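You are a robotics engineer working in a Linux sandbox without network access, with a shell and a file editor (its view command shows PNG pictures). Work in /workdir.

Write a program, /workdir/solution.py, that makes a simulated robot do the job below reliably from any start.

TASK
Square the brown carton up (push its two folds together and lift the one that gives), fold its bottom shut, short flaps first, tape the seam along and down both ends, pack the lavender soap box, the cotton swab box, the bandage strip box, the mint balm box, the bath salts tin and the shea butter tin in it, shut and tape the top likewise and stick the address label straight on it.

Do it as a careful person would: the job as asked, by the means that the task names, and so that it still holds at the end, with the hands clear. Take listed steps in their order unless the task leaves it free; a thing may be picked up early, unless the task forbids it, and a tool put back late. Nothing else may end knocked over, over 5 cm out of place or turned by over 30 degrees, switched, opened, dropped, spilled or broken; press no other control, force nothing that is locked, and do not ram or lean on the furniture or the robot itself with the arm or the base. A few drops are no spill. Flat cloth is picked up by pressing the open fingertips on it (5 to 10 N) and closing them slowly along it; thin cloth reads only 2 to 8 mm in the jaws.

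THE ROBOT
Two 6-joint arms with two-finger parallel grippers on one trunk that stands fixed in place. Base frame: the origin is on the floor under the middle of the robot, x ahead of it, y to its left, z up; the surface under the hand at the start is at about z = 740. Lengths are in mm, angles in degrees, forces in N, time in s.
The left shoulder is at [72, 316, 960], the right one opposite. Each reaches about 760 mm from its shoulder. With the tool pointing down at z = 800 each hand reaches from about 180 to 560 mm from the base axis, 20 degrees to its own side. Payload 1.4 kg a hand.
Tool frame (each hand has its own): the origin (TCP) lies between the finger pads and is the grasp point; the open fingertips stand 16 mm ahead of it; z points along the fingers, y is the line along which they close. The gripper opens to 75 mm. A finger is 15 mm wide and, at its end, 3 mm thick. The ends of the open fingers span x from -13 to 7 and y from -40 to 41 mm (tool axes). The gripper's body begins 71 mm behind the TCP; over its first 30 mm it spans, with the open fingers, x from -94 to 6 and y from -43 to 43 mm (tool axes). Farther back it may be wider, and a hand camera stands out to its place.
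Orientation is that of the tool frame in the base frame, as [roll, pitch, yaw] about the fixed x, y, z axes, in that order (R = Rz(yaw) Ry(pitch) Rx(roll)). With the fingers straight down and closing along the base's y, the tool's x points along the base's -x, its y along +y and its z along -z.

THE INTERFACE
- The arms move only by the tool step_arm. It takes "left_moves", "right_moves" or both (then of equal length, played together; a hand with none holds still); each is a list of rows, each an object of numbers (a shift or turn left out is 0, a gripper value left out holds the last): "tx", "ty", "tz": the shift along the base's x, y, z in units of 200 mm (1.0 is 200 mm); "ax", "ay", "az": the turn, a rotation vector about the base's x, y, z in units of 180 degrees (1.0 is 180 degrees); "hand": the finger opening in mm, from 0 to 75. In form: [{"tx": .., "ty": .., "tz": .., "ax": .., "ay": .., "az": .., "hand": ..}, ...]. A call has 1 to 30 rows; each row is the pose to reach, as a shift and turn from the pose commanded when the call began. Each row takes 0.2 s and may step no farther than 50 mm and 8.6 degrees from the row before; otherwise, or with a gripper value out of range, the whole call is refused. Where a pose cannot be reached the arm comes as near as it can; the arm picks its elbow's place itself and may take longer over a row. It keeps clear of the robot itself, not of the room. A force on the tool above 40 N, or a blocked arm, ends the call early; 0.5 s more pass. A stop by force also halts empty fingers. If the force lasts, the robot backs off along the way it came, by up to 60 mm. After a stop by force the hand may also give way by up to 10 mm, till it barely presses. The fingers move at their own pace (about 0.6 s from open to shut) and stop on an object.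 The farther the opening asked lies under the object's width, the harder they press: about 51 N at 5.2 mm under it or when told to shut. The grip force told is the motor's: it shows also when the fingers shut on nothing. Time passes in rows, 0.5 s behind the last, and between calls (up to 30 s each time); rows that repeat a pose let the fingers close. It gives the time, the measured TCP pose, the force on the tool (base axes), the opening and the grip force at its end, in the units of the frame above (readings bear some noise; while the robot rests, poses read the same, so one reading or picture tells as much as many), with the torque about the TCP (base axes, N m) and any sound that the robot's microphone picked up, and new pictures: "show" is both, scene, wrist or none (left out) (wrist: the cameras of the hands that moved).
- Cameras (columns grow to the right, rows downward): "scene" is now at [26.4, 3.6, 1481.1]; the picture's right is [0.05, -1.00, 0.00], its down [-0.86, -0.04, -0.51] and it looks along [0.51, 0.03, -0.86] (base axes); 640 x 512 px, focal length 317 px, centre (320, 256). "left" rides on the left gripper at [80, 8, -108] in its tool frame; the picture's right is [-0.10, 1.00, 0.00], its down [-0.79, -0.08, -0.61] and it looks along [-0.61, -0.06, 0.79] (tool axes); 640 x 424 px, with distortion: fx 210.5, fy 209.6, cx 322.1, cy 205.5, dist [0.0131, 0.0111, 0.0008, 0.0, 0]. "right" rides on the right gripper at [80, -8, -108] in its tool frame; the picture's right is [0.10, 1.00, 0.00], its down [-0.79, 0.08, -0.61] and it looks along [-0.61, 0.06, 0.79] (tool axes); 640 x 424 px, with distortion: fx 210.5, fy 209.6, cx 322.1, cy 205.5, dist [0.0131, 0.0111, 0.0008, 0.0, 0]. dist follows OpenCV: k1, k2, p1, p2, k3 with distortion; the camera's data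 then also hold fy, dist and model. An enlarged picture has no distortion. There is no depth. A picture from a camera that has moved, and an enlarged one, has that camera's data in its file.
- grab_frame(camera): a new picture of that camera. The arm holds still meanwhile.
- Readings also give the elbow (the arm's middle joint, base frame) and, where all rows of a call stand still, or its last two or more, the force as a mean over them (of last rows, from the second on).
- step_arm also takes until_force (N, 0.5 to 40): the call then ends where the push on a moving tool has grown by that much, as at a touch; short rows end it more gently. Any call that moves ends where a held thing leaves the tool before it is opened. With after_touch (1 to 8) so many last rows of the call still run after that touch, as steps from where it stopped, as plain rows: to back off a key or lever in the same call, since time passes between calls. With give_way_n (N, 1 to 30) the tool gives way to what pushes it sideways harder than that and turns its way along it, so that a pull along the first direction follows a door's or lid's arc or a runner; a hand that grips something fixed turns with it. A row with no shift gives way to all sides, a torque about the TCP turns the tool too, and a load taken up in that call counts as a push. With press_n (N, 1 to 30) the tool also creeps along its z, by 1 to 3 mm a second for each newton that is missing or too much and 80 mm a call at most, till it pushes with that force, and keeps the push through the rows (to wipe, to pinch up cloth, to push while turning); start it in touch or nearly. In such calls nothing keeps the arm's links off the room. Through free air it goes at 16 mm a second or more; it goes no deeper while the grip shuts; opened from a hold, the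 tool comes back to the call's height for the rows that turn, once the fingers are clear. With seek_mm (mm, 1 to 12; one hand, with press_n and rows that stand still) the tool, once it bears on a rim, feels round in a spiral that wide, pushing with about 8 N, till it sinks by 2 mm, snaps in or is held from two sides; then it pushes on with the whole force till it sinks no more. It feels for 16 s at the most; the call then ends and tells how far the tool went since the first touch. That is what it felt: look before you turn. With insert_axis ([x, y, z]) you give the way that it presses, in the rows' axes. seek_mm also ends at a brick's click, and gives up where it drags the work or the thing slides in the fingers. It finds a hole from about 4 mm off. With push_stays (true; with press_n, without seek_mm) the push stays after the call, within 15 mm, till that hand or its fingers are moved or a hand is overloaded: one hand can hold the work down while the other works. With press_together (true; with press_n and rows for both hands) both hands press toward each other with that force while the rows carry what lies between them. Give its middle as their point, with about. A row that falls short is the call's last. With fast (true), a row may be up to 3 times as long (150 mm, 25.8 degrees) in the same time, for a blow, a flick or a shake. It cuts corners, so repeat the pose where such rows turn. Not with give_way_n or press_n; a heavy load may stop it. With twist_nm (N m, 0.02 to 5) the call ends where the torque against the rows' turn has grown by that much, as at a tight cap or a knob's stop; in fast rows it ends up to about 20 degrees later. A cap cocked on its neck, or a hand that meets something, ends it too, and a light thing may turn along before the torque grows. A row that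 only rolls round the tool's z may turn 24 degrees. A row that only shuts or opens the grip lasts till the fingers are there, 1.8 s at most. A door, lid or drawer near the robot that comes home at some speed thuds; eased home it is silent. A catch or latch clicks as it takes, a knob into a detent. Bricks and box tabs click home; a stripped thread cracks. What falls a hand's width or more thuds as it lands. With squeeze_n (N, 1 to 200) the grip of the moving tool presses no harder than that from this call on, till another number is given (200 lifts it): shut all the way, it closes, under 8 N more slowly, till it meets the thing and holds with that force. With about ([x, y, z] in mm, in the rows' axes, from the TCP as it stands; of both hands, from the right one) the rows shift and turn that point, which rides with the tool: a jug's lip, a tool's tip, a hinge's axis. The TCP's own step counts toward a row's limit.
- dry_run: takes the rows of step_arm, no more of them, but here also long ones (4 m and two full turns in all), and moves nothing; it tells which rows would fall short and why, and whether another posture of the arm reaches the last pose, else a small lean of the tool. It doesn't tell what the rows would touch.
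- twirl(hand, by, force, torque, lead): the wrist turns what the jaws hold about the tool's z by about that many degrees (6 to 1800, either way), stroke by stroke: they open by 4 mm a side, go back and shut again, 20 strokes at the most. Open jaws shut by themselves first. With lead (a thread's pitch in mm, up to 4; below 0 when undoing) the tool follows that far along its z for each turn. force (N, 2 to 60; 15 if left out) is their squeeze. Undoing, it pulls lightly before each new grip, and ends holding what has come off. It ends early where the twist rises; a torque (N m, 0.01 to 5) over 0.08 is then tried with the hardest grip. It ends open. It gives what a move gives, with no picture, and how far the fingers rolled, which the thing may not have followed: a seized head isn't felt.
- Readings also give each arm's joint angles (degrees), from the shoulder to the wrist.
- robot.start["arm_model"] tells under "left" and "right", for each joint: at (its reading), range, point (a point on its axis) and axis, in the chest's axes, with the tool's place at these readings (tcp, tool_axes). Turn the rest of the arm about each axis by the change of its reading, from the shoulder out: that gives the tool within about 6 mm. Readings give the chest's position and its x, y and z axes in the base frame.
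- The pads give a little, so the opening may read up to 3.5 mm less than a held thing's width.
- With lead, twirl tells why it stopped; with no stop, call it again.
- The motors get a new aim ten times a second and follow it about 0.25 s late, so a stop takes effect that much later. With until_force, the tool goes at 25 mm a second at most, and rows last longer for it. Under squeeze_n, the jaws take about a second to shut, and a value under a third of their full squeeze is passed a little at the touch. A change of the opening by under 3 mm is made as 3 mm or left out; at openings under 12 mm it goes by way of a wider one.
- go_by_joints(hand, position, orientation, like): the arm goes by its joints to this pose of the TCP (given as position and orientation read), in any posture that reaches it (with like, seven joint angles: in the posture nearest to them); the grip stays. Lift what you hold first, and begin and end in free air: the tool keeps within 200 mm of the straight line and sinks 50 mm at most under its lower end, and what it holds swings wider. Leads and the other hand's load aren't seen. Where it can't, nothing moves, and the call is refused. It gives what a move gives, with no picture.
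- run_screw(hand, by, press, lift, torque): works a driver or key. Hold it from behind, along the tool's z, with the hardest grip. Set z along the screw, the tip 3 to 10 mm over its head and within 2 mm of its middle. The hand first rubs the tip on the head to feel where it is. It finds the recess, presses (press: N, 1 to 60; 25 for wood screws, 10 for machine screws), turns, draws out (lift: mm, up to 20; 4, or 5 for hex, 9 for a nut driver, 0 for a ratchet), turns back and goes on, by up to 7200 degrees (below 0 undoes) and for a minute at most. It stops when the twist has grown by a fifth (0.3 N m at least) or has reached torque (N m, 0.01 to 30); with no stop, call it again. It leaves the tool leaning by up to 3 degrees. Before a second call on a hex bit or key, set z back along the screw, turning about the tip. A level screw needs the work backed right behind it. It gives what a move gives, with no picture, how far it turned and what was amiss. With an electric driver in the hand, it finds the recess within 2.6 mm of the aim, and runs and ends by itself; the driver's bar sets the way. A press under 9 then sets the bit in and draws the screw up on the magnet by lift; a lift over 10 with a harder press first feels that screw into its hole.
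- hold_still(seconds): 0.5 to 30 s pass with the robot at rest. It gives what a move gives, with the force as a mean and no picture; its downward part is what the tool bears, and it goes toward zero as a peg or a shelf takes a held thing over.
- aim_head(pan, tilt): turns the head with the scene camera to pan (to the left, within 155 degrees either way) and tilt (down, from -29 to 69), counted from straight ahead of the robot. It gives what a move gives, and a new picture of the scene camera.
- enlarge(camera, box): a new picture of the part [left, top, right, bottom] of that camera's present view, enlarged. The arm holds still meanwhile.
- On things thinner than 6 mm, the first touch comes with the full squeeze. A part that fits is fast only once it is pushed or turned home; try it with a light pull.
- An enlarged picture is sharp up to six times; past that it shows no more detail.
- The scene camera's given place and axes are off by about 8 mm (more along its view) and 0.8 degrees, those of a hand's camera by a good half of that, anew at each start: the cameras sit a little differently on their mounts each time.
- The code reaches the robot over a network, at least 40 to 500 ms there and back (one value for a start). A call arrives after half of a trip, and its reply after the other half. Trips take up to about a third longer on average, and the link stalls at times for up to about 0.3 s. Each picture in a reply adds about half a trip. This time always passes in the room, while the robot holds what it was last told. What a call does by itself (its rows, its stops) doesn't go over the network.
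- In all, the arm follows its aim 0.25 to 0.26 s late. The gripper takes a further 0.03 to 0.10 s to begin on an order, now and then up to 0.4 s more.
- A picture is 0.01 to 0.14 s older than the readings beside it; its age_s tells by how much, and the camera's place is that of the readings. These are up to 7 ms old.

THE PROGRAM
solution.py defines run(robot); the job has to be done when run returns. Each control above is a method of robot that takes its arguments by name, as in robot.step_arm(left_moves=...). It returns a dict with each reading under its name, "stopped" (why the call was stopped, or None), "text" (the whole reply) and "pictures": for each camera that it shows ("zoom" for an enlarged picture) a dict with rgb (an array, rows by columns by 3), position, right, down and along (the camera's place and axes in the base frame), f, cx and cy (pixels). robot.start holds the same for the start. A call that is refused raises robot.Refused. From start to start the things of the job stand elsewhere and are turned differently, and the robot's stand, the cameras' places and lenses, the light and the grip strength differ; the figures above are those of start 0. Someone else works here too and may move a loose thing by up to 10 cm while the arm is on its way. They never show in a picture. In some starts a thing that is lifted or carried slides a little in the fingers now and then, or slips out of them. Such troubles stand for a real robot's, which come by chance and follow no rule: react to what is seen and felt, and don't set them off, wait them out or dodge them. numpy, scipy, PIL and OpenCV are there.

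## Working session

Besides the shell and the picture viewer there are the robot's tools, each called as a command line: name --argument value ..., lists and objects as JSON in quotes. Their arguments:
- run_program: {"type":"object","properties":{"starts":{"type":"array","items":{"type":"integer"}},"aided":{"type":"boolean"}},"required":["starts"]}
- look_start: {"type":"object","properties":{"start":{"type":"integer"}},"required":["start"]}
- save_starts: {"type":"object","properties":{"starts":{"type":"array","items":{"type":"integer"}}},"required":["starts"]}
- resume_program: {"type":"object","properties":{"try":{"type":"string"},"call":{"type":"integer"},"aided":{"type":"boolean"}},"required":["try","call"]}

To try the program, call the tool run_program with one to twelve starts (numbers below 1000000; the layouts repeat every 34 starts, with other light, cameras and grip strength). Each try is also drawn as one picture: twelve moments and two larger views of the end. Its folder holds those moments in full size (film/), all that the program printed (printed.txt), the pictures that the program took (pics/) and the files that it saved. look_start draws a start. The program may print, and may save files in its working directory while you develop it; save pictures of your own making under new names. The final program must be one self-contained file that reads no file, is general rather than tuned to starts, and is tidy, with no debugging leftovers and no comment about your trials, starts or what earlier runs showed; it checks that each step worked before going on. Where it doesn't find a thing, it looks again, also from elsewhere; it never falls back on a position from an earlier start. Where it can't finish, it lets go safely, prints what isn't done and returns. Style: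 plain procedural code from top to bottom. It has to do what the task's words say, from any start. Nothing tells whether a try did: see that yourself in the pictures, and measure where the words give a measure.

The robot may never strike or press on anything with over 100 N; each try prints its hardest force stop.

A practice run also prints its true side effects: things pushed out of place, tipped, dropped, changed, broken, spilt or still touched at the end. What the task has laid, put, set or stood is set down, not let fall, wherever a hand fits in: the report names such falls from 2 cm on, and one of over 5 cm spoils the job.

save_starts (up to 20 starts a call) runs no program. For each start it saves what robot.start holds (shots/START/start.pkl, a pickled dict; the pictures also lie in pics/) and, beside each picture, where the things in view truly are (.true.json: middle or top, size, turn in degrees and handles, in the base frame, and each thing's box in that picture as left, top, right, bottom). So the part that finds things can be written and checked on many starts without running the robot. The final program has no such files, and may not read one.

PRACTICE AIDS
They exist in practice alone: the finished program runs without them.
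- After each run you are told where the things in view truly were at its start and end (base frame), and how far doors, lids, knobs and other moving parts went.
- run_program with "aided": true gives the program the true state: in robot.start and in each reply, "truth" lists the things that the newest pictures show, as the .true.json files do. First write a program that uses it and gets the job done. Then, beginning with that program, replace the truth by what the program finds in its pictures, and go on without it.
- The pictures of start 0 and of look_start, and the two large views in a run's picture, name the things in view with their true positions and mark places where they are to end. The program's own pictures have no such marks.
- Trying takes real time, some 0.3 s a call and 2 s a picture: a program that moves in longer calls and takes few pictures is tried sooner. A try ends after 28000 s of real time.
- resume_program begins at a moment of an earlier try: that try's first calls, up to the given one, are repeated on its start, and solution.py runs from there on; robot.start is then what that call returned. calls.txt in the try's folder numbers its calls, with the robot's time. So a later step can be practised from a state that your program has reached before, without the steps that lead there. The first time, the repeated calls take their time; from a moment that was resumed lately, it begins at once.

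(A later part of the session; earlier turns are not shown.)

View /workdir/pics/m.png

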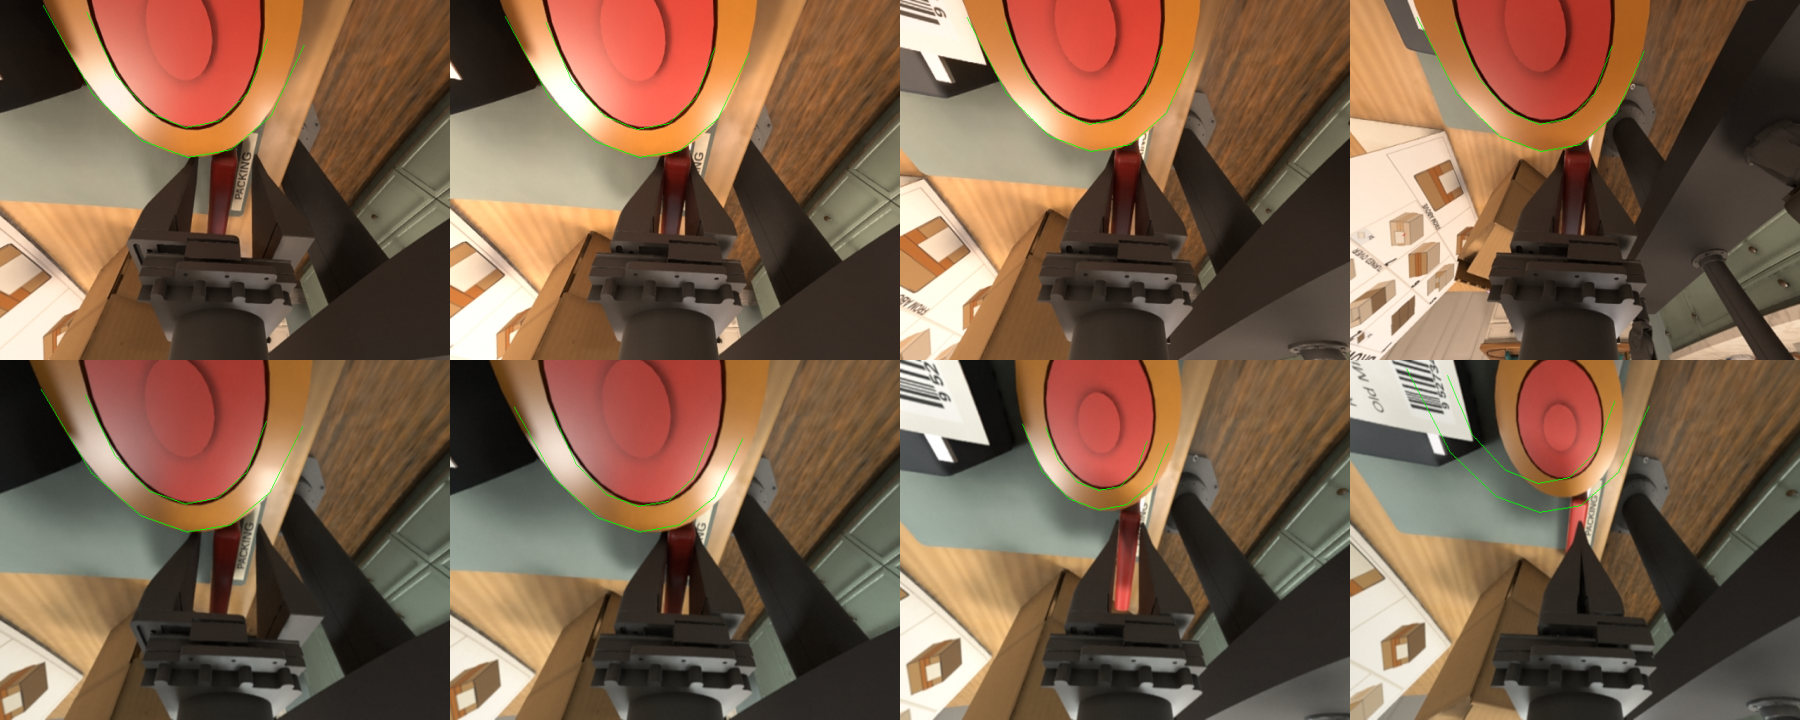

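```bash
cd /workdir; wc -l src/*.py
```

```text
  189 src/a_kin.py
  134 src/b_motion.py
  107 src/c_vision.py
  103 src/d_calib.py
   18 src/e1.py
  139 src/e_things.py
  116 src/f_square.py
  109 src/g_shut.py
  151 src/h_tape.py
   69 src/i_turn.py
  152 src/j_pack.py
  113 src/k_label.py
   26 src/mk.py
  133 src/y_dbg.py
   37 src/z_run.py
 1596 total
```

```bash
cd /workdir; cat src/a_kin.py src/b_motion.py
```

```text
"""Squares up a flat carton, shuts and tapes its bottom, packs six toiletries, shuts and tapes its top and labels it."""
import cv2
import numpy as np
from scipy.optimize import least_squares
from scipy.spatial.transform import Rotation

TABLE = 740.0
X, Y, Z = np.eye(3)
SIDE = {'left': 1.0, 'right': -1.0}
state = {}


class Trouble(Exception):
    """A step that has not worked and cannot be put right."""


# ---------------------------------------------------------------- geometry

def vec(*a):
    return np.array(a, float)


def norm(v):
    return float(np.linalg.norm(v))


def unit(v):
    return v / norm(v)


def cs(deg):
    return np.cos(np.radians(deg)), np.sin(np.radians(deg))


def wrapped(deg, period=360):
    return (deg + period / 2) % period - period / 2


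def bearing(v):
    return np.degrees(np.arctan2(v[1], v[0]))


def level(p, z):
    return vec(p[0], p[1], z)


def from_rotvec(deg):
    return cv2.Rodrigues(np.radians(deg))[0]


def rotvec(R):
    return np.degrees(Rotation.from_matrix(R).as_rotvec())


def rot(axis, deg):
    return from_rotvec(unit(axis) * deg)


def frame(yaw):
    """The long axis (u, to the right) and the short axis (v, away) of a thing that is turned by yaw."""
    c, s = cs(yaw)
    return vec(c, s, 0), vec(-s, c, 0)


def spot(box, along=0.0, across=0.0, height=0.0):
    """A point given in the axes of a box, which is a place and a yaw."""
    u, v = frame(box[1])
    return box[0] + along * u + across * v + height * Z


def partway(a, b, t):
    return a[0] + (b[0] - a[0]) * t, a[1] + (b[1] - a[1]) * t


def close_to(a, b, mm, deg):
    return norm((a[0] - b[0])[:2]) < mm and abs(wrapped(a[1] - b[1], 180)) < deg


def tool_axes(z, x):
    """The tool's orientation with the fingers along z and the camera's side toward x."""
    z = unit(z)
    x = unit(x - z * (x @ z))
    return np.column_stack([x, np.cross(z, x), z])


def slant(lean, yaw):
    """Fingers that lean from straight down toward the bearing yaw, the camera behind them."""
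    d = frame(yaw)[0]
    return tool_axes(cs(lean)[1] * d - cs(lean)[0] * Z, -cs(lean)[0] * d - cs(lean)[1] * Z)


def up(target, h):
    return target[0] + h * Z, target[1]


def between(a, b, t):
    return a[0] + (b[0] - a[0]) * t, from_rotvec(rotvec(b[1] @ a[1].T) * t) @ a[1]


# ---------------------------------------------------------------- the arms

LO, HI = vec(-148, -88, 2, -88, 2, -118), vec(173, 118, 175, 88, 178, 118)
SHOULDER_OUT, UPPER, FORE, FORE_OFF, WRIST, HAND = 20.0, 264.0, 245.0, 60.0, 73.7, vec(43.5, 0, 166.5)
STIFFNESS = vec(200, 350, 225, 14, 12, 10)
FINGERTIP = vec(0, 0, 16)
DOWN = slant(0, 0)
PARK = {hand: (vec(200, 520 * s, 1020), DOWN) for hand, s in SIDE.items()}
# An arm's errors: six joint offsets, the shift and the turn of its base, and the sag of its wrist.
AS_READ = np.zeros(13)


def arm_base(hand, errors):
    return vec(60, 300 * SIDE[hand], 960) + errors[6:9], from_rotvec(errors[9:12])


def chain(hand, q, errors=None):
    """Shoulder, elbow, the two wrist joints, TCP and tool axes for six motor angles."""
    errors = state['errors'][hand] if errors is None else errors
    s, (base, R) = SIDE[hand], arm_base(hand, errors)
    q = q + errors[:6]
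    R = R @ rot(Z, -s * q[0])
    shoulder = base + R @ vec(SHOULDER_OUT, 0, 0)
    R = R @ rot(Y, q[1])
    elbow = shoulder + R @ vec(0, 0, UPPER)
    R = R @ rot(Y, q[2])
    wrist = elbow + R @ vec(-FORE_OFF, 0, FORE)
    R = R @ rot(Y, q[3] + errors[12] * cs(q[1:4].sum())[1])
    heel = wrist + R @ vec(0, 0, WRIST)
    R = R @ rot(X, -s * (q[4] - 90)) @ rot(Z, -s * q[5])
    return shoulder, elbow, wrist, heel, heel + R @ HAND, R


def solve_arm(hand, target, errors=None):
    """The motor angles for a TCP pose, and the least distance to a joint limit in degrees (below 0: out of reach)."""
    errors = state['errors'][hand] if errors is None else errors
    s, (base, B) = SIDE[hand], arm_base(hand, errors)
    w = (target[0] - target[1] @ HAND - base) @ B
    A = rot(Z, -bearing(w)) @ B.T @ target[1]
    side = -np.degrees(np.arcsin(np.clip(A[1, 2], -1, 1)))
    pitch = wrapped(np.degrees(np.arctan2(A[0, 2], A[2, 2])) - 135) + 135
    roll = bearing(((rot(Y, pitch) @ rot(X, side)).T @ A)[:, 0])
    r, h = np.hypot(w[0], w[1]) - SHOULDER_OUT - WRIST * cs(pitch)[1], w[2] - WRIST * cs(pitch)[0]
    fore, reach = np.hypot(FORE, FORE_OFF), np.hypot(r, h)
    bend = np.arccos(np.clip((reach ** 2 - UPPER ** 2 - fore ** 2) / (2 * UPPER * fore), -1, 1))
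    q2 = np.degrees(np.arctan2(r, h) - np.arctan2(fore * np.sin(bend), UPPER + fore * np.cos(bend)))
    q3 = np.degrees(bend + np.arctan2(FORE_OFF, FORE))
    q4 = pitch - errors[12] * cs(pitch)[1] - q2 - q3
    q = vec(-s * bearing(w), q2, q3, q4, 90 - s * side, -s * roll) - errors[:6]
    return q, min(np.min(q - LO), np.min(HI - q), (UPPER + fore - 6 - reach) / 1.5)


def margin(hand, target):
    return solve_arm(hand, target)[1]


def eased(hand, target, spare=1.5):
    """The pose with the least change of the tool's roll and lean that the arm can reach."""
    (p, R), (q, room) = target, solve_arm(hand, target)
    if room >= spare:
        return target
    R = R @ rot(Z, SIDE[hand] * (q[5] - np.clip(q[5], LO[5] + spare + 1, HI[5] - spare - 1)))
    axis = np.cross(p - arm_base(hand, AS_READ)[0], Z)
    for lean in np.arange(0, 70, 0.5):
        for sign in (1, -1):
            if margin(hand, (p, rot(axis, sign * lean) @ R)) >= spare:
                return p, rot(axis, sign * lean) @ R
    return target


def braced(hand, target, loads):
    """The command that brings the soft arm onto the target under loads, given as (place, force on the tool)."""
    p, R = eased(hand, target)
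    q = solve_arm(hand, (p, R))[0]
    moved = [chain(hand, q + 0.01 * e)[4:] for e in np.eye(6)]
    p, R = chain(hand, q)[4:]
    work = [sum(f @ (a + B @ R.T @ (place - p) - place) for place, f in loads) for a, B in moved]
    torque = np.array(work) / np.radians(0.01) / 1000
    return chain(hand, q - np.degrees(torque / STIFFNESS))[4:]


def tip_pose(place, R, point=FINGERTIP):
    return place - R @ point, R


def pushing(hand, place, R, push):
    """The command with which the fingertips stay at a place and push with the given force."""
    return braced(hand, tip_pose(place, eased(hand, tip_pose(place, R))[1]), [(place, -push)])


# ---------------------------------------------------------------- moving

def motor_angles(hand):
    now = state['now']
    R = Rotation.from_euler('xyz', now[hand + '_orientation'], degrees=True).as_matrix()
    return solve_arm(hand, (vec(*now[hand + '_position']), R), AS_READ)[0]


def pose(hand):
    """Where the TCP truly is."""
    return chain(hand, motor_angles(hand))[4:]


def aim(hand):
    """Where the TCP was last told to be."""
    return chain(hand, state['aim'][hand])[4:]


def tip(hand):
    p, R = pose(hand)
    return p + R @ FINGERTIP


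def gap(hand):
    return float(state['now'][hand + '_finger_gap'])


def begin(robot):
    state.update(now=robot.start, errors={hand: AS_READ for hand in SIDE}, camera_error=np.zeros(6), heard='')
    state['aim'] = {hand: motor_angles(hand) for hand in SIDE}


def wait(robot, seconds):
    state['now'] = robot.hold_still(seconds=seconds)


def play(robot, rows, grips=None, **options):
    """Sends true poses, a list for each hand, in calls of 30 rows at most. Gives the reason if the arms were stopped."""
    angles = {hand: [solve_arm(hand, target)[0] for target in poses] for hand, poses in rows.items()}
    for first in range(0, len(next(iter(rows.values()))), 30):
        moves = {}
        for hand in rows:
            p0, R0 = chain(hand, state['aim'][hand], AS_READ)[4:]
            moves[hand + '_moves'] = []
            for q in angles[hand][first:first + 30]:
                p, R = chain(hand, q, AS_READ)[4:]
                row = dict(zip(('tx', 'ty', 'tz', 'ax', 'ay', 'az'), np.r_[(p - p0) / 200, rotvec(R @ R0.T) / 180].tolist()))
                if grips and hand in grips:
                    row['hand'] = float(np.clip(grips[hand], 0, 75))
                moves[hand + '_moves'].append(row)
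        now = state['now'] = robot.step_arm(**moves, **options)
        state['heard'] += str(now.get('heard', ''))
        stopped = now['stopped'] or next((key for key in now if 'out of reach' in key), None)
        for hand in rows:
            state['aim'][hand] = motor_angles(hand) if stopped else angles[hand][first:first + 30][-1]
        called(now, stopped)  # dbg
        if stopped:
            return stopped
    return None


def round_by_wrist(hand, a, b):
    """Eight poses from a to b. A wide turn goes the way that the wrist's joints allow."""
    qa, qb = solve_arm(hand, a)[0], solve_arm(hand, b)[0]
    if norm(rotvec(b[1] @ a[1].T)) < 50 and abs(qa[5] - qb[5]) < 90:
        return [between(a, b, t) for t in np.arange(1, 9) / 8]
    return [(a[0] + (b[0] - a[0]) * t, chain(hand, qa + (qb - qa) * t)[5]) for t in np.arange(1, 8) / 8] + [b]


def steps(a, b, mm, deg):
    return max(norm(b[0] - a[0]) / mm, norm(rotvec(b[1] @ a[1].T)) / deg, 1e-3)


def move(robot, left=None, right=None, mm=35.0, deg=7.0, rest=0, grips=None, **options):
    """Moves one hand or both through a pose or a list of poses, by mm and deg a row; two lists are played in step."""
    ways = {hand: [aim(hand)] + [eased(hand, target) for target in (way if isinstance(way, list) else [way])]
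            for hand, way in (('left', left), ('right', right)) if way is not None}
    count = max(len(way) for way in ways.values())
    for hand, way in ways.items():
        way += way[-1:] * (count - len(way))
        ways[hand] = way[:1] + [target for a, b in zip(way, way[1:]) for target in round_by_wrist(hand, a, b)]
    legs = 8 * (count - 1)
    length = np.cumsum([0] + [max(steps(way[i], way[i + 1], mm, deg) for way in ways.values()) for i in range(legs)])
    rows = {hand: [aim(hand)] for hand in ways}
    for u in np.interp(np.linspace(0, length[-1], int(np.ceil(length[-1])) + 1)[1:], length, np.arange(legs + 1)):
        i = min(int(u), legs - 1)
        ends = {hand: (rows[hand][-1], eased(hand, between(way[i], way[i + 1], u - i), 1.0)) for hand, way in ways.items()}
        parts = int(np.ceil(max(steps(a, b, 47, 8.1) for a, b in ends.values())))
        for hand, (a, b) in ends.items():
            rows[hand] += [between(a, b, (k + 1) / parts) for k in range(parts)]
    return play(robot, {hand: poses[1:] + poses[-1:] * rest for hand, poses in rows.items()}, grips, **options)


def move_both(robot, pose_of, way, **options):
    """Moves both hands through the poses that pose_of(hand, *w) gives for each w of the way."""
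    return move(robot, **{hand: [pose_of(hand, *w) for w in way] for hand in SIDE}, **options)


def grip(robot, hand, opening, **options):
    play(robot, {hand: [aim(hand)] * 2}, {hand: opening}, **options)
    return gap(hand)


def lag(hand, most=45.0):
    """The shift and turn by which the command leads the hand."""
    (p, R), (pa, Ra) = pose(hand), aim(hand)
    k = most / max(most, norm(pa - p))
    return k * (pa - p), k * rotvec(Ra @ R.T)


def shifted(target, bias):
    return target[0] + bias[0], from_rotvec(bias[1]) @ target[1]


def lead(robot, most=45.0, left=None, right=None, **options):
    """Moves like move(), the command leading by as much as the hand has lagged so far."""
    ways = {hand: [shifted(eased(hand, target), lag(hand, most)) for target in (way if isinstance(way, list) else [way])]
            for hand, way in (('left', left), ('right', right)) if way is not None}
    return move(robot, **ways, **options)


def bear_down(robot, hand, place, R, force):
    """Presses the fingertips on a level face; gives their place as felt."""
    for _ in range(2):
        move(robot, **{hand: pushing(hand, place, R, -force * Z)}, mm=7, rest=1)
        place = level(place, tip(hand)[2])
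    return place


def park(robot, *hands):
    """Takes the hands up and out of the head camera's way."""
    move(robot, **{hand: [up(aim(hand), max(0, 1020 - aim(hand)[0][2])), PARK[hand]] for hand in hands or SIDE}, mm=45, deg=8)
```

```bash
cd /workdir; cat src/c_vision.py src/d_calib.py src/e_things.py
```

```text
# ---------------------------------------------------------------- seeing

def corrected(picture, error):
    """A picture of the head camera with its place (eye) and axes (right, down, along) put right."""
    axes = from_rotvec(error[3:]) @ np.column_stack([picture[k] for k in ('right', 'down', 'along')])
    return {**picture, 'eye': picture['position'] + error[:3], 'axes': axes}


def project(view, points):
    d = (points - view['eye']) @ view['axes']
    return d[..., :2] / d[..., 2:] * view['f'] + [view['cx'] - 0.5, view['cy'] - 0.5]


def sighted(view, pixel, z):
    """The point at height z that a pixel shows."""
    ray = view['axes'] @ vec(pixel[0] + 0.5 - view['cx'], pixel[1] + 0.5 - view['cy'], view['f'])
    return view['eye'] + ray * (z - view['eye'][2]) / ray[2]


def px_per_mm(view, point):
    return view['f'] / ((point - view['eye']) @ view['axes'][:, 2])


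def look_wide(robot, pan=0, tilt=56):
    state['now'] = robot.aim_head(pan=pan, tilt=tilt)
    state['wide'] = state['now']['pictures']['scene']
    return corrected(state['wide'], state['camera_error'])


def look(robot, point, half):
    """An enlarged picture that reaches half mm to either side of a point."""
    wide = corrected(state['wide'], state['camera_error'])
    size = min(half * px_per_mm(wide, point), 319) * vec(1, 0.8)
    middle = np.clip(project(wide, point), size, vec(640, 512) - size)
    reply = robot.enlarge(camera='scene', box=[int(a) for a in (*(middle - size), *(middle + size))])
    looked(reply)  # dbg
    return corrected(reply['pictures']['zoom'], state['camera_error'])


def colours(view, points):
    """The colours that a picture shows at an array (rows, columns, 3) of points."""
    return cv2.remap(view['rgb'], project(view, points).astype('f4'), None, cv2.INTER_LINEAR)


def hsv(rgb):
    """Hue in degrees, saturation and brightness from 0 to 1."""
    return cv2.cvtColor(rgb.astype('f4') / 255, cv2.COLOR_RGB2HSV).transpose(2, 0, 1)


def patch(centre, yaw, length, width, step=2.0):
    """A level grid of points about a centre."""
    u, v = frame(yaw)
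    a, b = (np.arange(-size / 2, size / 2 + 0.01, step) for size in (length, width))
    return centre + a[:, None, None] * u + b[None, :, None] * v


def ring(*corners):
    return list(zip(corners, corners[1:] + corners[:1]))


def rectangle(length, width, z, along=0.0, across=0.0):
    return ring(*[(along + a * length / 2, across + b * width / 2, z) for a, b in ((-1, -1), (1, -1), (1, 1), (-1, 1))])


def circle(radius, z, along=0.0, across=0.0):
    return ring(*[(along + 1.02 * radius * cs(a)[0], across + 1.02 * radius * cs(a)[1], z) for a in range(0, 360, 30)])


def edge_scores(view, image, pieces, places, yaw, reach):
    """For each place of a thing, how clearly the picture shows its edges there, from 0 to 1."""
    points = pieces @ rot(Z, yaw).T
    ends = project(view, points[:, [0, -1]] + places.mean(0))
    across = (ends[:, 1] - ends[:, 0])[:, ::-1] * vec(1, -1)
    across *= reach / np.linalg.norm(across, axis=1, keepdims=True)
    pixels = project(view, places[:, None, None] + points)
    sides = [cv2.remap(image, (pixels + s * across[:, None]).reshape(len(places), -1, 2).astype('f4'), None,
                       cv2.INTER_LINEAR, borderMode=cv2.BORDER_REPLICATE) for s in (-1, 1)]
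    contrast = np.linalg.norm((sides[0] - sides[1]).reshape(*pixels.shape[:3], 3).mean(2), axis=2)
    return (contrast / (contrast + 0.15)).mean(1)


def fit_edges(view, edges, place, yaw, mm, deg):
    """Slides a thing's edges by up to mm (one figure, or one for x and y each) and turns them by up to deg about a guess,
    till they lie on those in the picture. Gives place, yaw and score."""
    pieces = []
    for a, b in np.array(edges, float):
        n = int(np.ceil(norm(b - a) / 45))
        pieces += list(np.linspace(a, b, 6 * n + 2)[1:-1].reshape(n, 6, 3))
    pieces, place, mm = np.array(pieces), level(place, 0), mm * np.ones(2)
    per_mm, scale = np.degrees(1 / np.linalg.norm(pieces[..., :2], axis=2).max()), px_per_mm(view, place + pieces.mean((0, 1)))
    picture, best = np.log(view['rgb'].astype('f4') + 12), [(0, place, yaw)]
    for step, keep in ((4, 5), (1.4, 2), (0.5, 1)):
        blur = max(0.8, 0.45 * step * scale)
        image, found = cv2.GaussianBlur(picture, (0, 0), blur), []
        grid = np.stack(np.meshgrid(*[step * np.arange(-n, n + 1) for n in np.ceil(mm / step - 0.2)], 0), -1).reshape(-1, 3)
        for _, p, a in best:
            for turn in np.linspace(-deg, deg, 2 * int(deg / step / per_mm + 0.9) + 1):
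                scores = edge_scores(view, image, pieces, p + grid, a + turn, 1.5 * blur)
                found += [(float(scores[i]), p + grid[i], a + turn) for i in np.argsort(-scores)[:12]]
        best = []
        for f in sorted(found, key=lambda f: -f[0]):
            if len(best) < keep and all(norm(f[1] - b[1]) + abs(f[2] - b[2]) / per_mm > 2.5 * step for b in best):
                best.append(f)
        mm, deg = step * (mm > 0), step * per_mm * (deg > 0)
    return best[0][1], best[0][2], best[0][0]


# ---------------------------------------------------------------- calibration

TABLE_DEPTH, TABLE_WIDTH = 860.0, 1196.0
FINGER = np.array([(x, y, z) for z, xs, ys in ((16, (-4.5, 6), (0, 3.3)), (-14, (-32, 5.3), (0, 8))) for x in xs for y in ys])
# The left hand's poses in front of the head camera (place, lean, bearing, roll); the right hand's mirror them.
SHOWS = ((470, 440, 930, 85, -30, 45), (300, 200, 1080, 85, -30, 45), (220, 200, 930, 65, -60, 45),
         (380, 0, 930, 85, -60, 45), (380, -100, 930, 85, -90, 45), (220, -100, 1080, 85, -120, 0),
         (300, -100, 930, 65, -120, 0), (220, 0, 930, 65, -120, 0), (220, 100, 930, 65, -90, 0),
         (220, 100, 1080, 65, -90, 0), (470, 440, 1000, 65, -30, -90), (380, 440, 1000, 45, -30, -90))
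# What to expect of the head camera's error and of each arm's, and by how much they may differ from that.
USUAL = np.r_[np.zeros(6), [0, 0.7, 0, 0, 0, 0, 0, 0, -3, 0, -1.3, 0, 0.75] * 2]
SPREAD = np.r_[5, 5, 8, 0.6, 0.6, 0.6, [0.7, 0.7, 0.7, 2, 2, 3, 7, 1.5, 1, 0.2, 0.3, 0.1, 0.15] * 2]


def table_edges(left, near, far):
    """Each edge of the table: the way across it, the way along it, where it lies, and its two ends."""
    right = left - TABLE_WIDTH
    return (Y, X, left, near, far), (Y, X, right, near, far), (X, Y, near, right, left), (X, Y, far, right, left)


def find_table_edges(view, table, reach):
    """Pixels on the table's edges, each with the number of its edge."""
    seen = []
    for i, (across, along, offset, first, last) in enumerate(table_edges(*table)):
        piece = [(TABLE * Z - 60 * along, TABLE * Z + 60 * along)]
        for s in np.linspace(first + 80, last - 80, 7):
            place, _, score = fit_edges(view, piece, offset * across + s * along, 0, reach * across[:2], 0)
            if score > 0.5:
                seen.append((i, project(view, level(place, TABLE))))
    return seen


def finger_marks(target, opening):
    p, R = target
    return np.array([p + R @ vec(-2, s * (opening / 2 + 2), 6) for s in (-1, 1)])


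def find_fingers(view, target, opening, reach):
    """The pixels of the two finger marks, found by the fingers' outlines; None where these do not show."""
    outlines = []
    for s in (-1, 1):
        points = target[0] + (FINGER + opening / 2 * Y) * vec(1, s, 1) @ target[1].T
        pixels = project(view, points)
        hull = cv2.convexHull(pixels.astype('f4'), returnPoints=False).ravel()
        outlines.append(np.array([(points[i], points[j]) for i, j in ring(*hull)
                                  if min(i, j) < 4 and norm(pixels[i] - pixels[j]) > 2.5 * px_per_mm(view, points[0])]))
    centre, seen = level(target[0], 0), []
    place, turn, _ = fit_edges(view, np.vstack(outlines) - centre, centre, 0, reach, 6)
    for outline, mark in zip(outlines, finger_marks(target, opening)):
        foot = level(mark, 0)
        found, _, score = fit_edges(view, outline - foot, place + rot(Z, turn) @ (foot - centre), turn, 4, 3)
        if score < 0.66:
            return None
        seen.append(project(view, level(found, mark[2])))
    return np.array(seen)


def fit_errors(wide, shows):
    """Finds the errors of the head camera and of both arms from the table's edges and the pictures of the fingers.
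    Gives the least number of pictures of one hand that agree with them."""
    def arm(x, hand):
        return x[6:19] if hand == 'left' else x[19:32]

    def misfit(x):
        rows = []
        for hand, q, opening, picture, seen in fingers:
            view, target = corrected(picture, x[:6]), chain(hand, q, arm(x, hand))[4:]
            a, b = (project(view, finger_marks(target, opening)) - seen) / px_per_mm(view, target[0])
            rows += [*(a + b) / 1.5, *(a - b) / 0.55]
        view, edges = corrected(wide, x[:6]), table_edges(*x[32:])
        rows += [(sighted(view, pixel, TABLE) @ edges[i][0] - edges[i][2]) / (1.0 if i < 2 else 3.0) for i, pixel in table]
        return np.r_[rows, (x[:32] - USUAL) / SPREAD]
    middle = fit_edges(wide, rectangle(TABLE_DEPTH, TABLE_WIDTH, TABLE), vec(720, 0), 0, 150, 0)[0]
    x = np.r_[USUAL, middle[1] + TABLE_WIDTH / 2, middle[0] - TABLE_DEPTH / 2, middle[0] + TABLE_DEPTH / 2]
    for reach in (36, 8):
        table = find_table_edges(corrected(wide, x[:6]), x[32:], reach + 8)
        fingers = [(hand, q, opening, picture, find_fingers(corrected(picture, x[:6]), chain(hand, q, arm(x, hand))[4:], opening, reach))
                   for hand, q, opening, picture in shows]
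        fingers = [f for f in fingers if f[-1] is not None]
        for loss in ('soft_l1', 'cauchy'):
            x = least_squares(misfit, x, loss=loss, f_scale=2, x_scale=np.r_[SPREAD, 5, 5, 5], max_nfev=25).x
    state.update(camera_error=x[:6], errors={hand: arm(x, hand) for hand in SIDE})
    agree = np.abs(misfit(x)[:4 * len(fingers)]).reshape(-1, 4).max(1) < 4
    say('errors', x[:6], x[6:19], x[19:32], x[32:], len(table))  # dbg
    return min(sum(ok for ok, f in zip(agree, fingers) if f[0] == hand) for hand in SIDE)


def calibrate(robot):
    """The motors' readings and the head camera's given place are both off: the camera watches the open fingers to put that right."""
    park(robot)
    wide, shows = look_wide(robot), []
    for lift in (0, 25):
        for hand, s in SIDE.items():
            for x, y, z, lean, yaw, roll in SHOWS:
                target = tip_pose(vec(x, s * y, z + lift), slant(lean, s * yaw) @ rot(Z, s * roll))
                move(robot, **{hand: target}, mm=45, deg=8, rest=2, grips={hand: 75})
                shows.append((hand, motor_angles(hand), gap(hand), look(robot, pose(hand)[0], 110)))
            park(robot, hand)
        if fit_errors(wide, shows) >= 7:
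            return
    raise Trouble('the head camera does not make out the fingers')


# ---------------------------------------------------------------- finding things

BOARD, FEEDER_TOP, GUN_LEVEL = TABLE + 9, TABLE + 84, TABLE + 38
LABEL = (114, 76)
# Each item: its size, its range of hues, and the saturation that it has at least.
ITEMS = {'lavender soap box': ((75, 50, 28), (250, 320), 0.25), 'cotton swab box': ((75, 50, 30), (178, 225), 0.3),
         'bandage strip box': ((70, 45, 26), (15, 43), 0.75), 'mint balm box': ((70, 40, 34), (105, 165), 0.45),
         'bath salts tin': ((46, 46, 48), (-40, 15), 0.3), 'shea butter tin': ((50, 50, 34), (42, 72), 0.65)}
LENGTH, WIDTH, FLAP = 224, 154, 76
BOTTOM_UP, UPRIGHT = 172, 98
# The carton's shapes. Lying: its size along u, along v and upward. Standing: the height of the upper flaps' hinges,
# and the angles of the short and the long flaps.
LYING = {'flat': (382, 248, 8), 'tube': (222, 248, 158), 'one end shut': (222, 174, 158)}
OPEN, CREASED, FOLDED, SHUT = (0, 0), (70, 0), (90, 51), (90, 90)


def search(robot, what, finder, centre, half):
    """Looks about a place till the finder makes the thing out; each time it looks farther round, and with the head turned."""
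    for pan, more in ((None, 0), (None, 100), (12, 160), (-12, 160)):
        if pan is not None:
            look_wide(robot, pan, 60)
        found = finder(look(robot, centre, half + more), more)
        if pan is not None:
            look_wide(robot)
        if found is not None:
            return found
    raise Trouble(f'{what} is not to be seen')


def colour_share(view, points, hues, saturation):
    """For each point, how well it has the given colour, from 0 to 1."""
    h, s, _ = hsv(colours(view, points))
    return ((h - hues[0]) % 360 < hues[1] - hues[0]) * np.clip(s / saturation, 0, 1) ** 3


def colour_spots(view, centre, half, hues, saturation):
    """The three places about a centre where a colour stands out most."""
    grid = patch(centre, 0, 2 * half, 2 * half)
    share = colour_share(view, grid, hues, saturation)
    spots = cv2.GaussianBlur(share, (0, 0), 7) - cv2.GaussianBlur(share, (0, 0), 25)
    peaks = (spots == cv2.dilate(spots, np.ones((21, 21)))) & (spots > 0.1)
    return grid[peaks][np.argsort(-spots[peaks])[:3]]


def solid(view, box, size, floor):
    """The edges of a box or tin that the camera can see, those of its top first."""
    foot = np.array(circle(size[0] / 2, floor) if size[0] == size[1] else rectangle(*size[:2], floor))
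    eye, rise = (view['eye'] - level(box[0], 0)) @ rot(Z, box[1]), size[2] * Z
    faces = [size[2] > 20 and unit(np.cross(b - a, rise)) @ unit(eye - a) > 0.06 for a, b in foot]
    return [*(foot + rise), *foot[faces], *[(a, a + rise) for i, (a, _) in enumerate(foot) if faces[i] != faces[i - 1]]]


def item_in(view, name, centre, half, floor=BOARD):
    """Place and yaw of an item that stands within half mm of a centre, or None."""
    size, hues, saturation = ITEMS[name]
    fits = []
    for seed in colour_spots(view, level(centre, floor + 0.6 * size[2]), half, hues, saturation):
        for guess, turn in [(0, 0)] if size[0] == size[1] else [(yaw, 15) for yaw in range(0, 180, 30)]:
            place, yaw, score = fit_edges(view, solid(view, (seed, guess), size, floor), seed, guess, 28, turn)
            share = np.mean([colour_share(view, patch(level(place, floor + h * size[2]), yaw, 0.7 * size[0], 0.7 * size[1]), hues, saturation)
                             for h in (0.2, 0.9)])
            fits.append((score * min(1, 0.7 + share), place, yaw, share))
    score, place, yaw, share = max(fits, key=lambda f: f[0], default=(0, None, None, 0))
    noted(name, place, yaw, score, share)  # dbg
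    return (place, yaw) if score > 0.52 and share > 0.04 else None


def find_item(robot, name, near, half):
    return search(robot, 'the ' + name, lambda view, more: item_in(view, name, near, half + more), level(near, BOARD + 30), half + 40)


def find_label(robot, near, half):
    """Place and yaw of the label on its feeder."""
    def finder(view, more):
        place, yaw, score = fit_edges(view, rectangle(*LABEL, FEEDER_TOP), near, 0, half + more, 12)
        _, saturation, _ = hsv(colours(view, patch(level(place, FEEDER_TOP), yaw, LABEL[0] - 10, LABEL[1] - 10)))
        noted('address label', place, yaw - 90, score)  # dbg
        return (level(place, FEEDER_TOP), yaw) if score > 0.75 and np.median(saturation) < 0.2 else None
    return search(robot, 'the label', finder, level(near, FEEDER_TOP), half + 80)


GUN_EDGES = rectangle(125, 22, GUN_LEVEL + 17, 2.5) + circle(53, GUN_LEVEL + 24, 129, 27) + circle(36, GUN_LEVEL + 24, 129, 27)


def handle_shows(view, gun):
    """Whether the free end of the gun's red handle is just where it should be."""
    red = [colour_share(view, patch(spot(gun, along, 0, 17), gun[1], length, 14), (-20, 15), 0.5).mean() for along, length in ((-35, 36), (-98, 16))]
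    say('  handle', *red)  # dbg
    return red[0] > 0.75 and red[1] < 0.3


def find_gun(robot, near, yaw):
    """Place of the middle of the gun's handle, and the bearing from there to its head."""
    def finder(view, more):
        place, turn, score = fit_edges(view, GUN_EDGES, near, yaw, 50 + more / 1.5, 12 + more / 4)
        red = colour_share(view, patch(level(place, GUN_LEVEL + 17), turn, 90, 12), (-20, 15), 0.5).mean()
        noted('red tape gun', place + rot(Z, turn) @ vec(93, 17, 0), turn, score, red)  # dbg
        return (level(place, GUN_LEVEL), turn) if score > 0.55 and red > 0.5 else None
    return search(robot, 'the tape gun', finder, level(near, GUN_LEVEL) + 70 * frame(yaw)[0], 210)


def carton_edges(view, box, shape):
    if shape == 'flat':
        slots = [((x, 50 * end, TABLE + 8), (x, 122 * end, TABLE + 8)) for x in (-40, -34) for end in (-1, 1)]
        return solid(view, box, LYING[shape], TABLE) + slots
    if shape in LYING:
        return solid(view, box, LYING[shape], TABLE)
    height, (short, long) = shape
    edges = solid(view, box, (LENGTH, WIDTH, height), TABLE)
    hinges, edges = edges[:4], edges[4:]
    for (a, b), angle, lower in zip(hinges, (long, short) * 2, (0, 4) * 2):
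        a, b = a + 4 * unit(b - a) - lower * Z, b - 4 * unit(b - a) - lower * Z
        flap = FLAP * (cs(angle)[0] * Z + cs(angle)[1] * unit(np.cross(Z, b - a)))
        edges += [(a, b)] * (angle > 30) + [(a, a + flap), (a + flap, b + flap), (b + flap, b)] * (angle < 65)
    return edges


def carton_in(view, shape, box, mm, deg, shear=0.0):
    """The carton's place and yaw near a guess, and how well the shape fits. Shear shifts its back wall along u."""
    for reach in ((mm, deg), (4, 2)):
        edges = np.array(carton_edges(view, box, shape))
        edges[..., 0] += shear * (edges[..., 2] - TABLE if shape in LYING else edges[..., 1]) / WIDTH
        place, yaw, score = fit_edges(view, edges, *box, *reach)
        box = level(place, TABLE), yaw
    return box, score


def find_carton(robot, shape, mm=50, deg=16):
    """Looks where the carton has got to, and keeps that in mind."""
    def finder(view, more):
        box, score = max((carton_in(view, shape, state['carton'], mm + more / 2, deg + more / 5, shear)
                          for shear in ((0,) if shape in LYING else (0, 8))), key=lambda fit: fit[1])
        noted(shape, *box, score)  # dbg
        return box if score > (0.4 if shape == 'flat' else 0.46) else None
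    height = LYING[shape][2] if shape in LYING else shape[0] + FLAP
    state['carton'] = search(robot, 'the carton', finder, spot(state['carton'], height=height / 2), 220 + mm)
    return state['carton']
```

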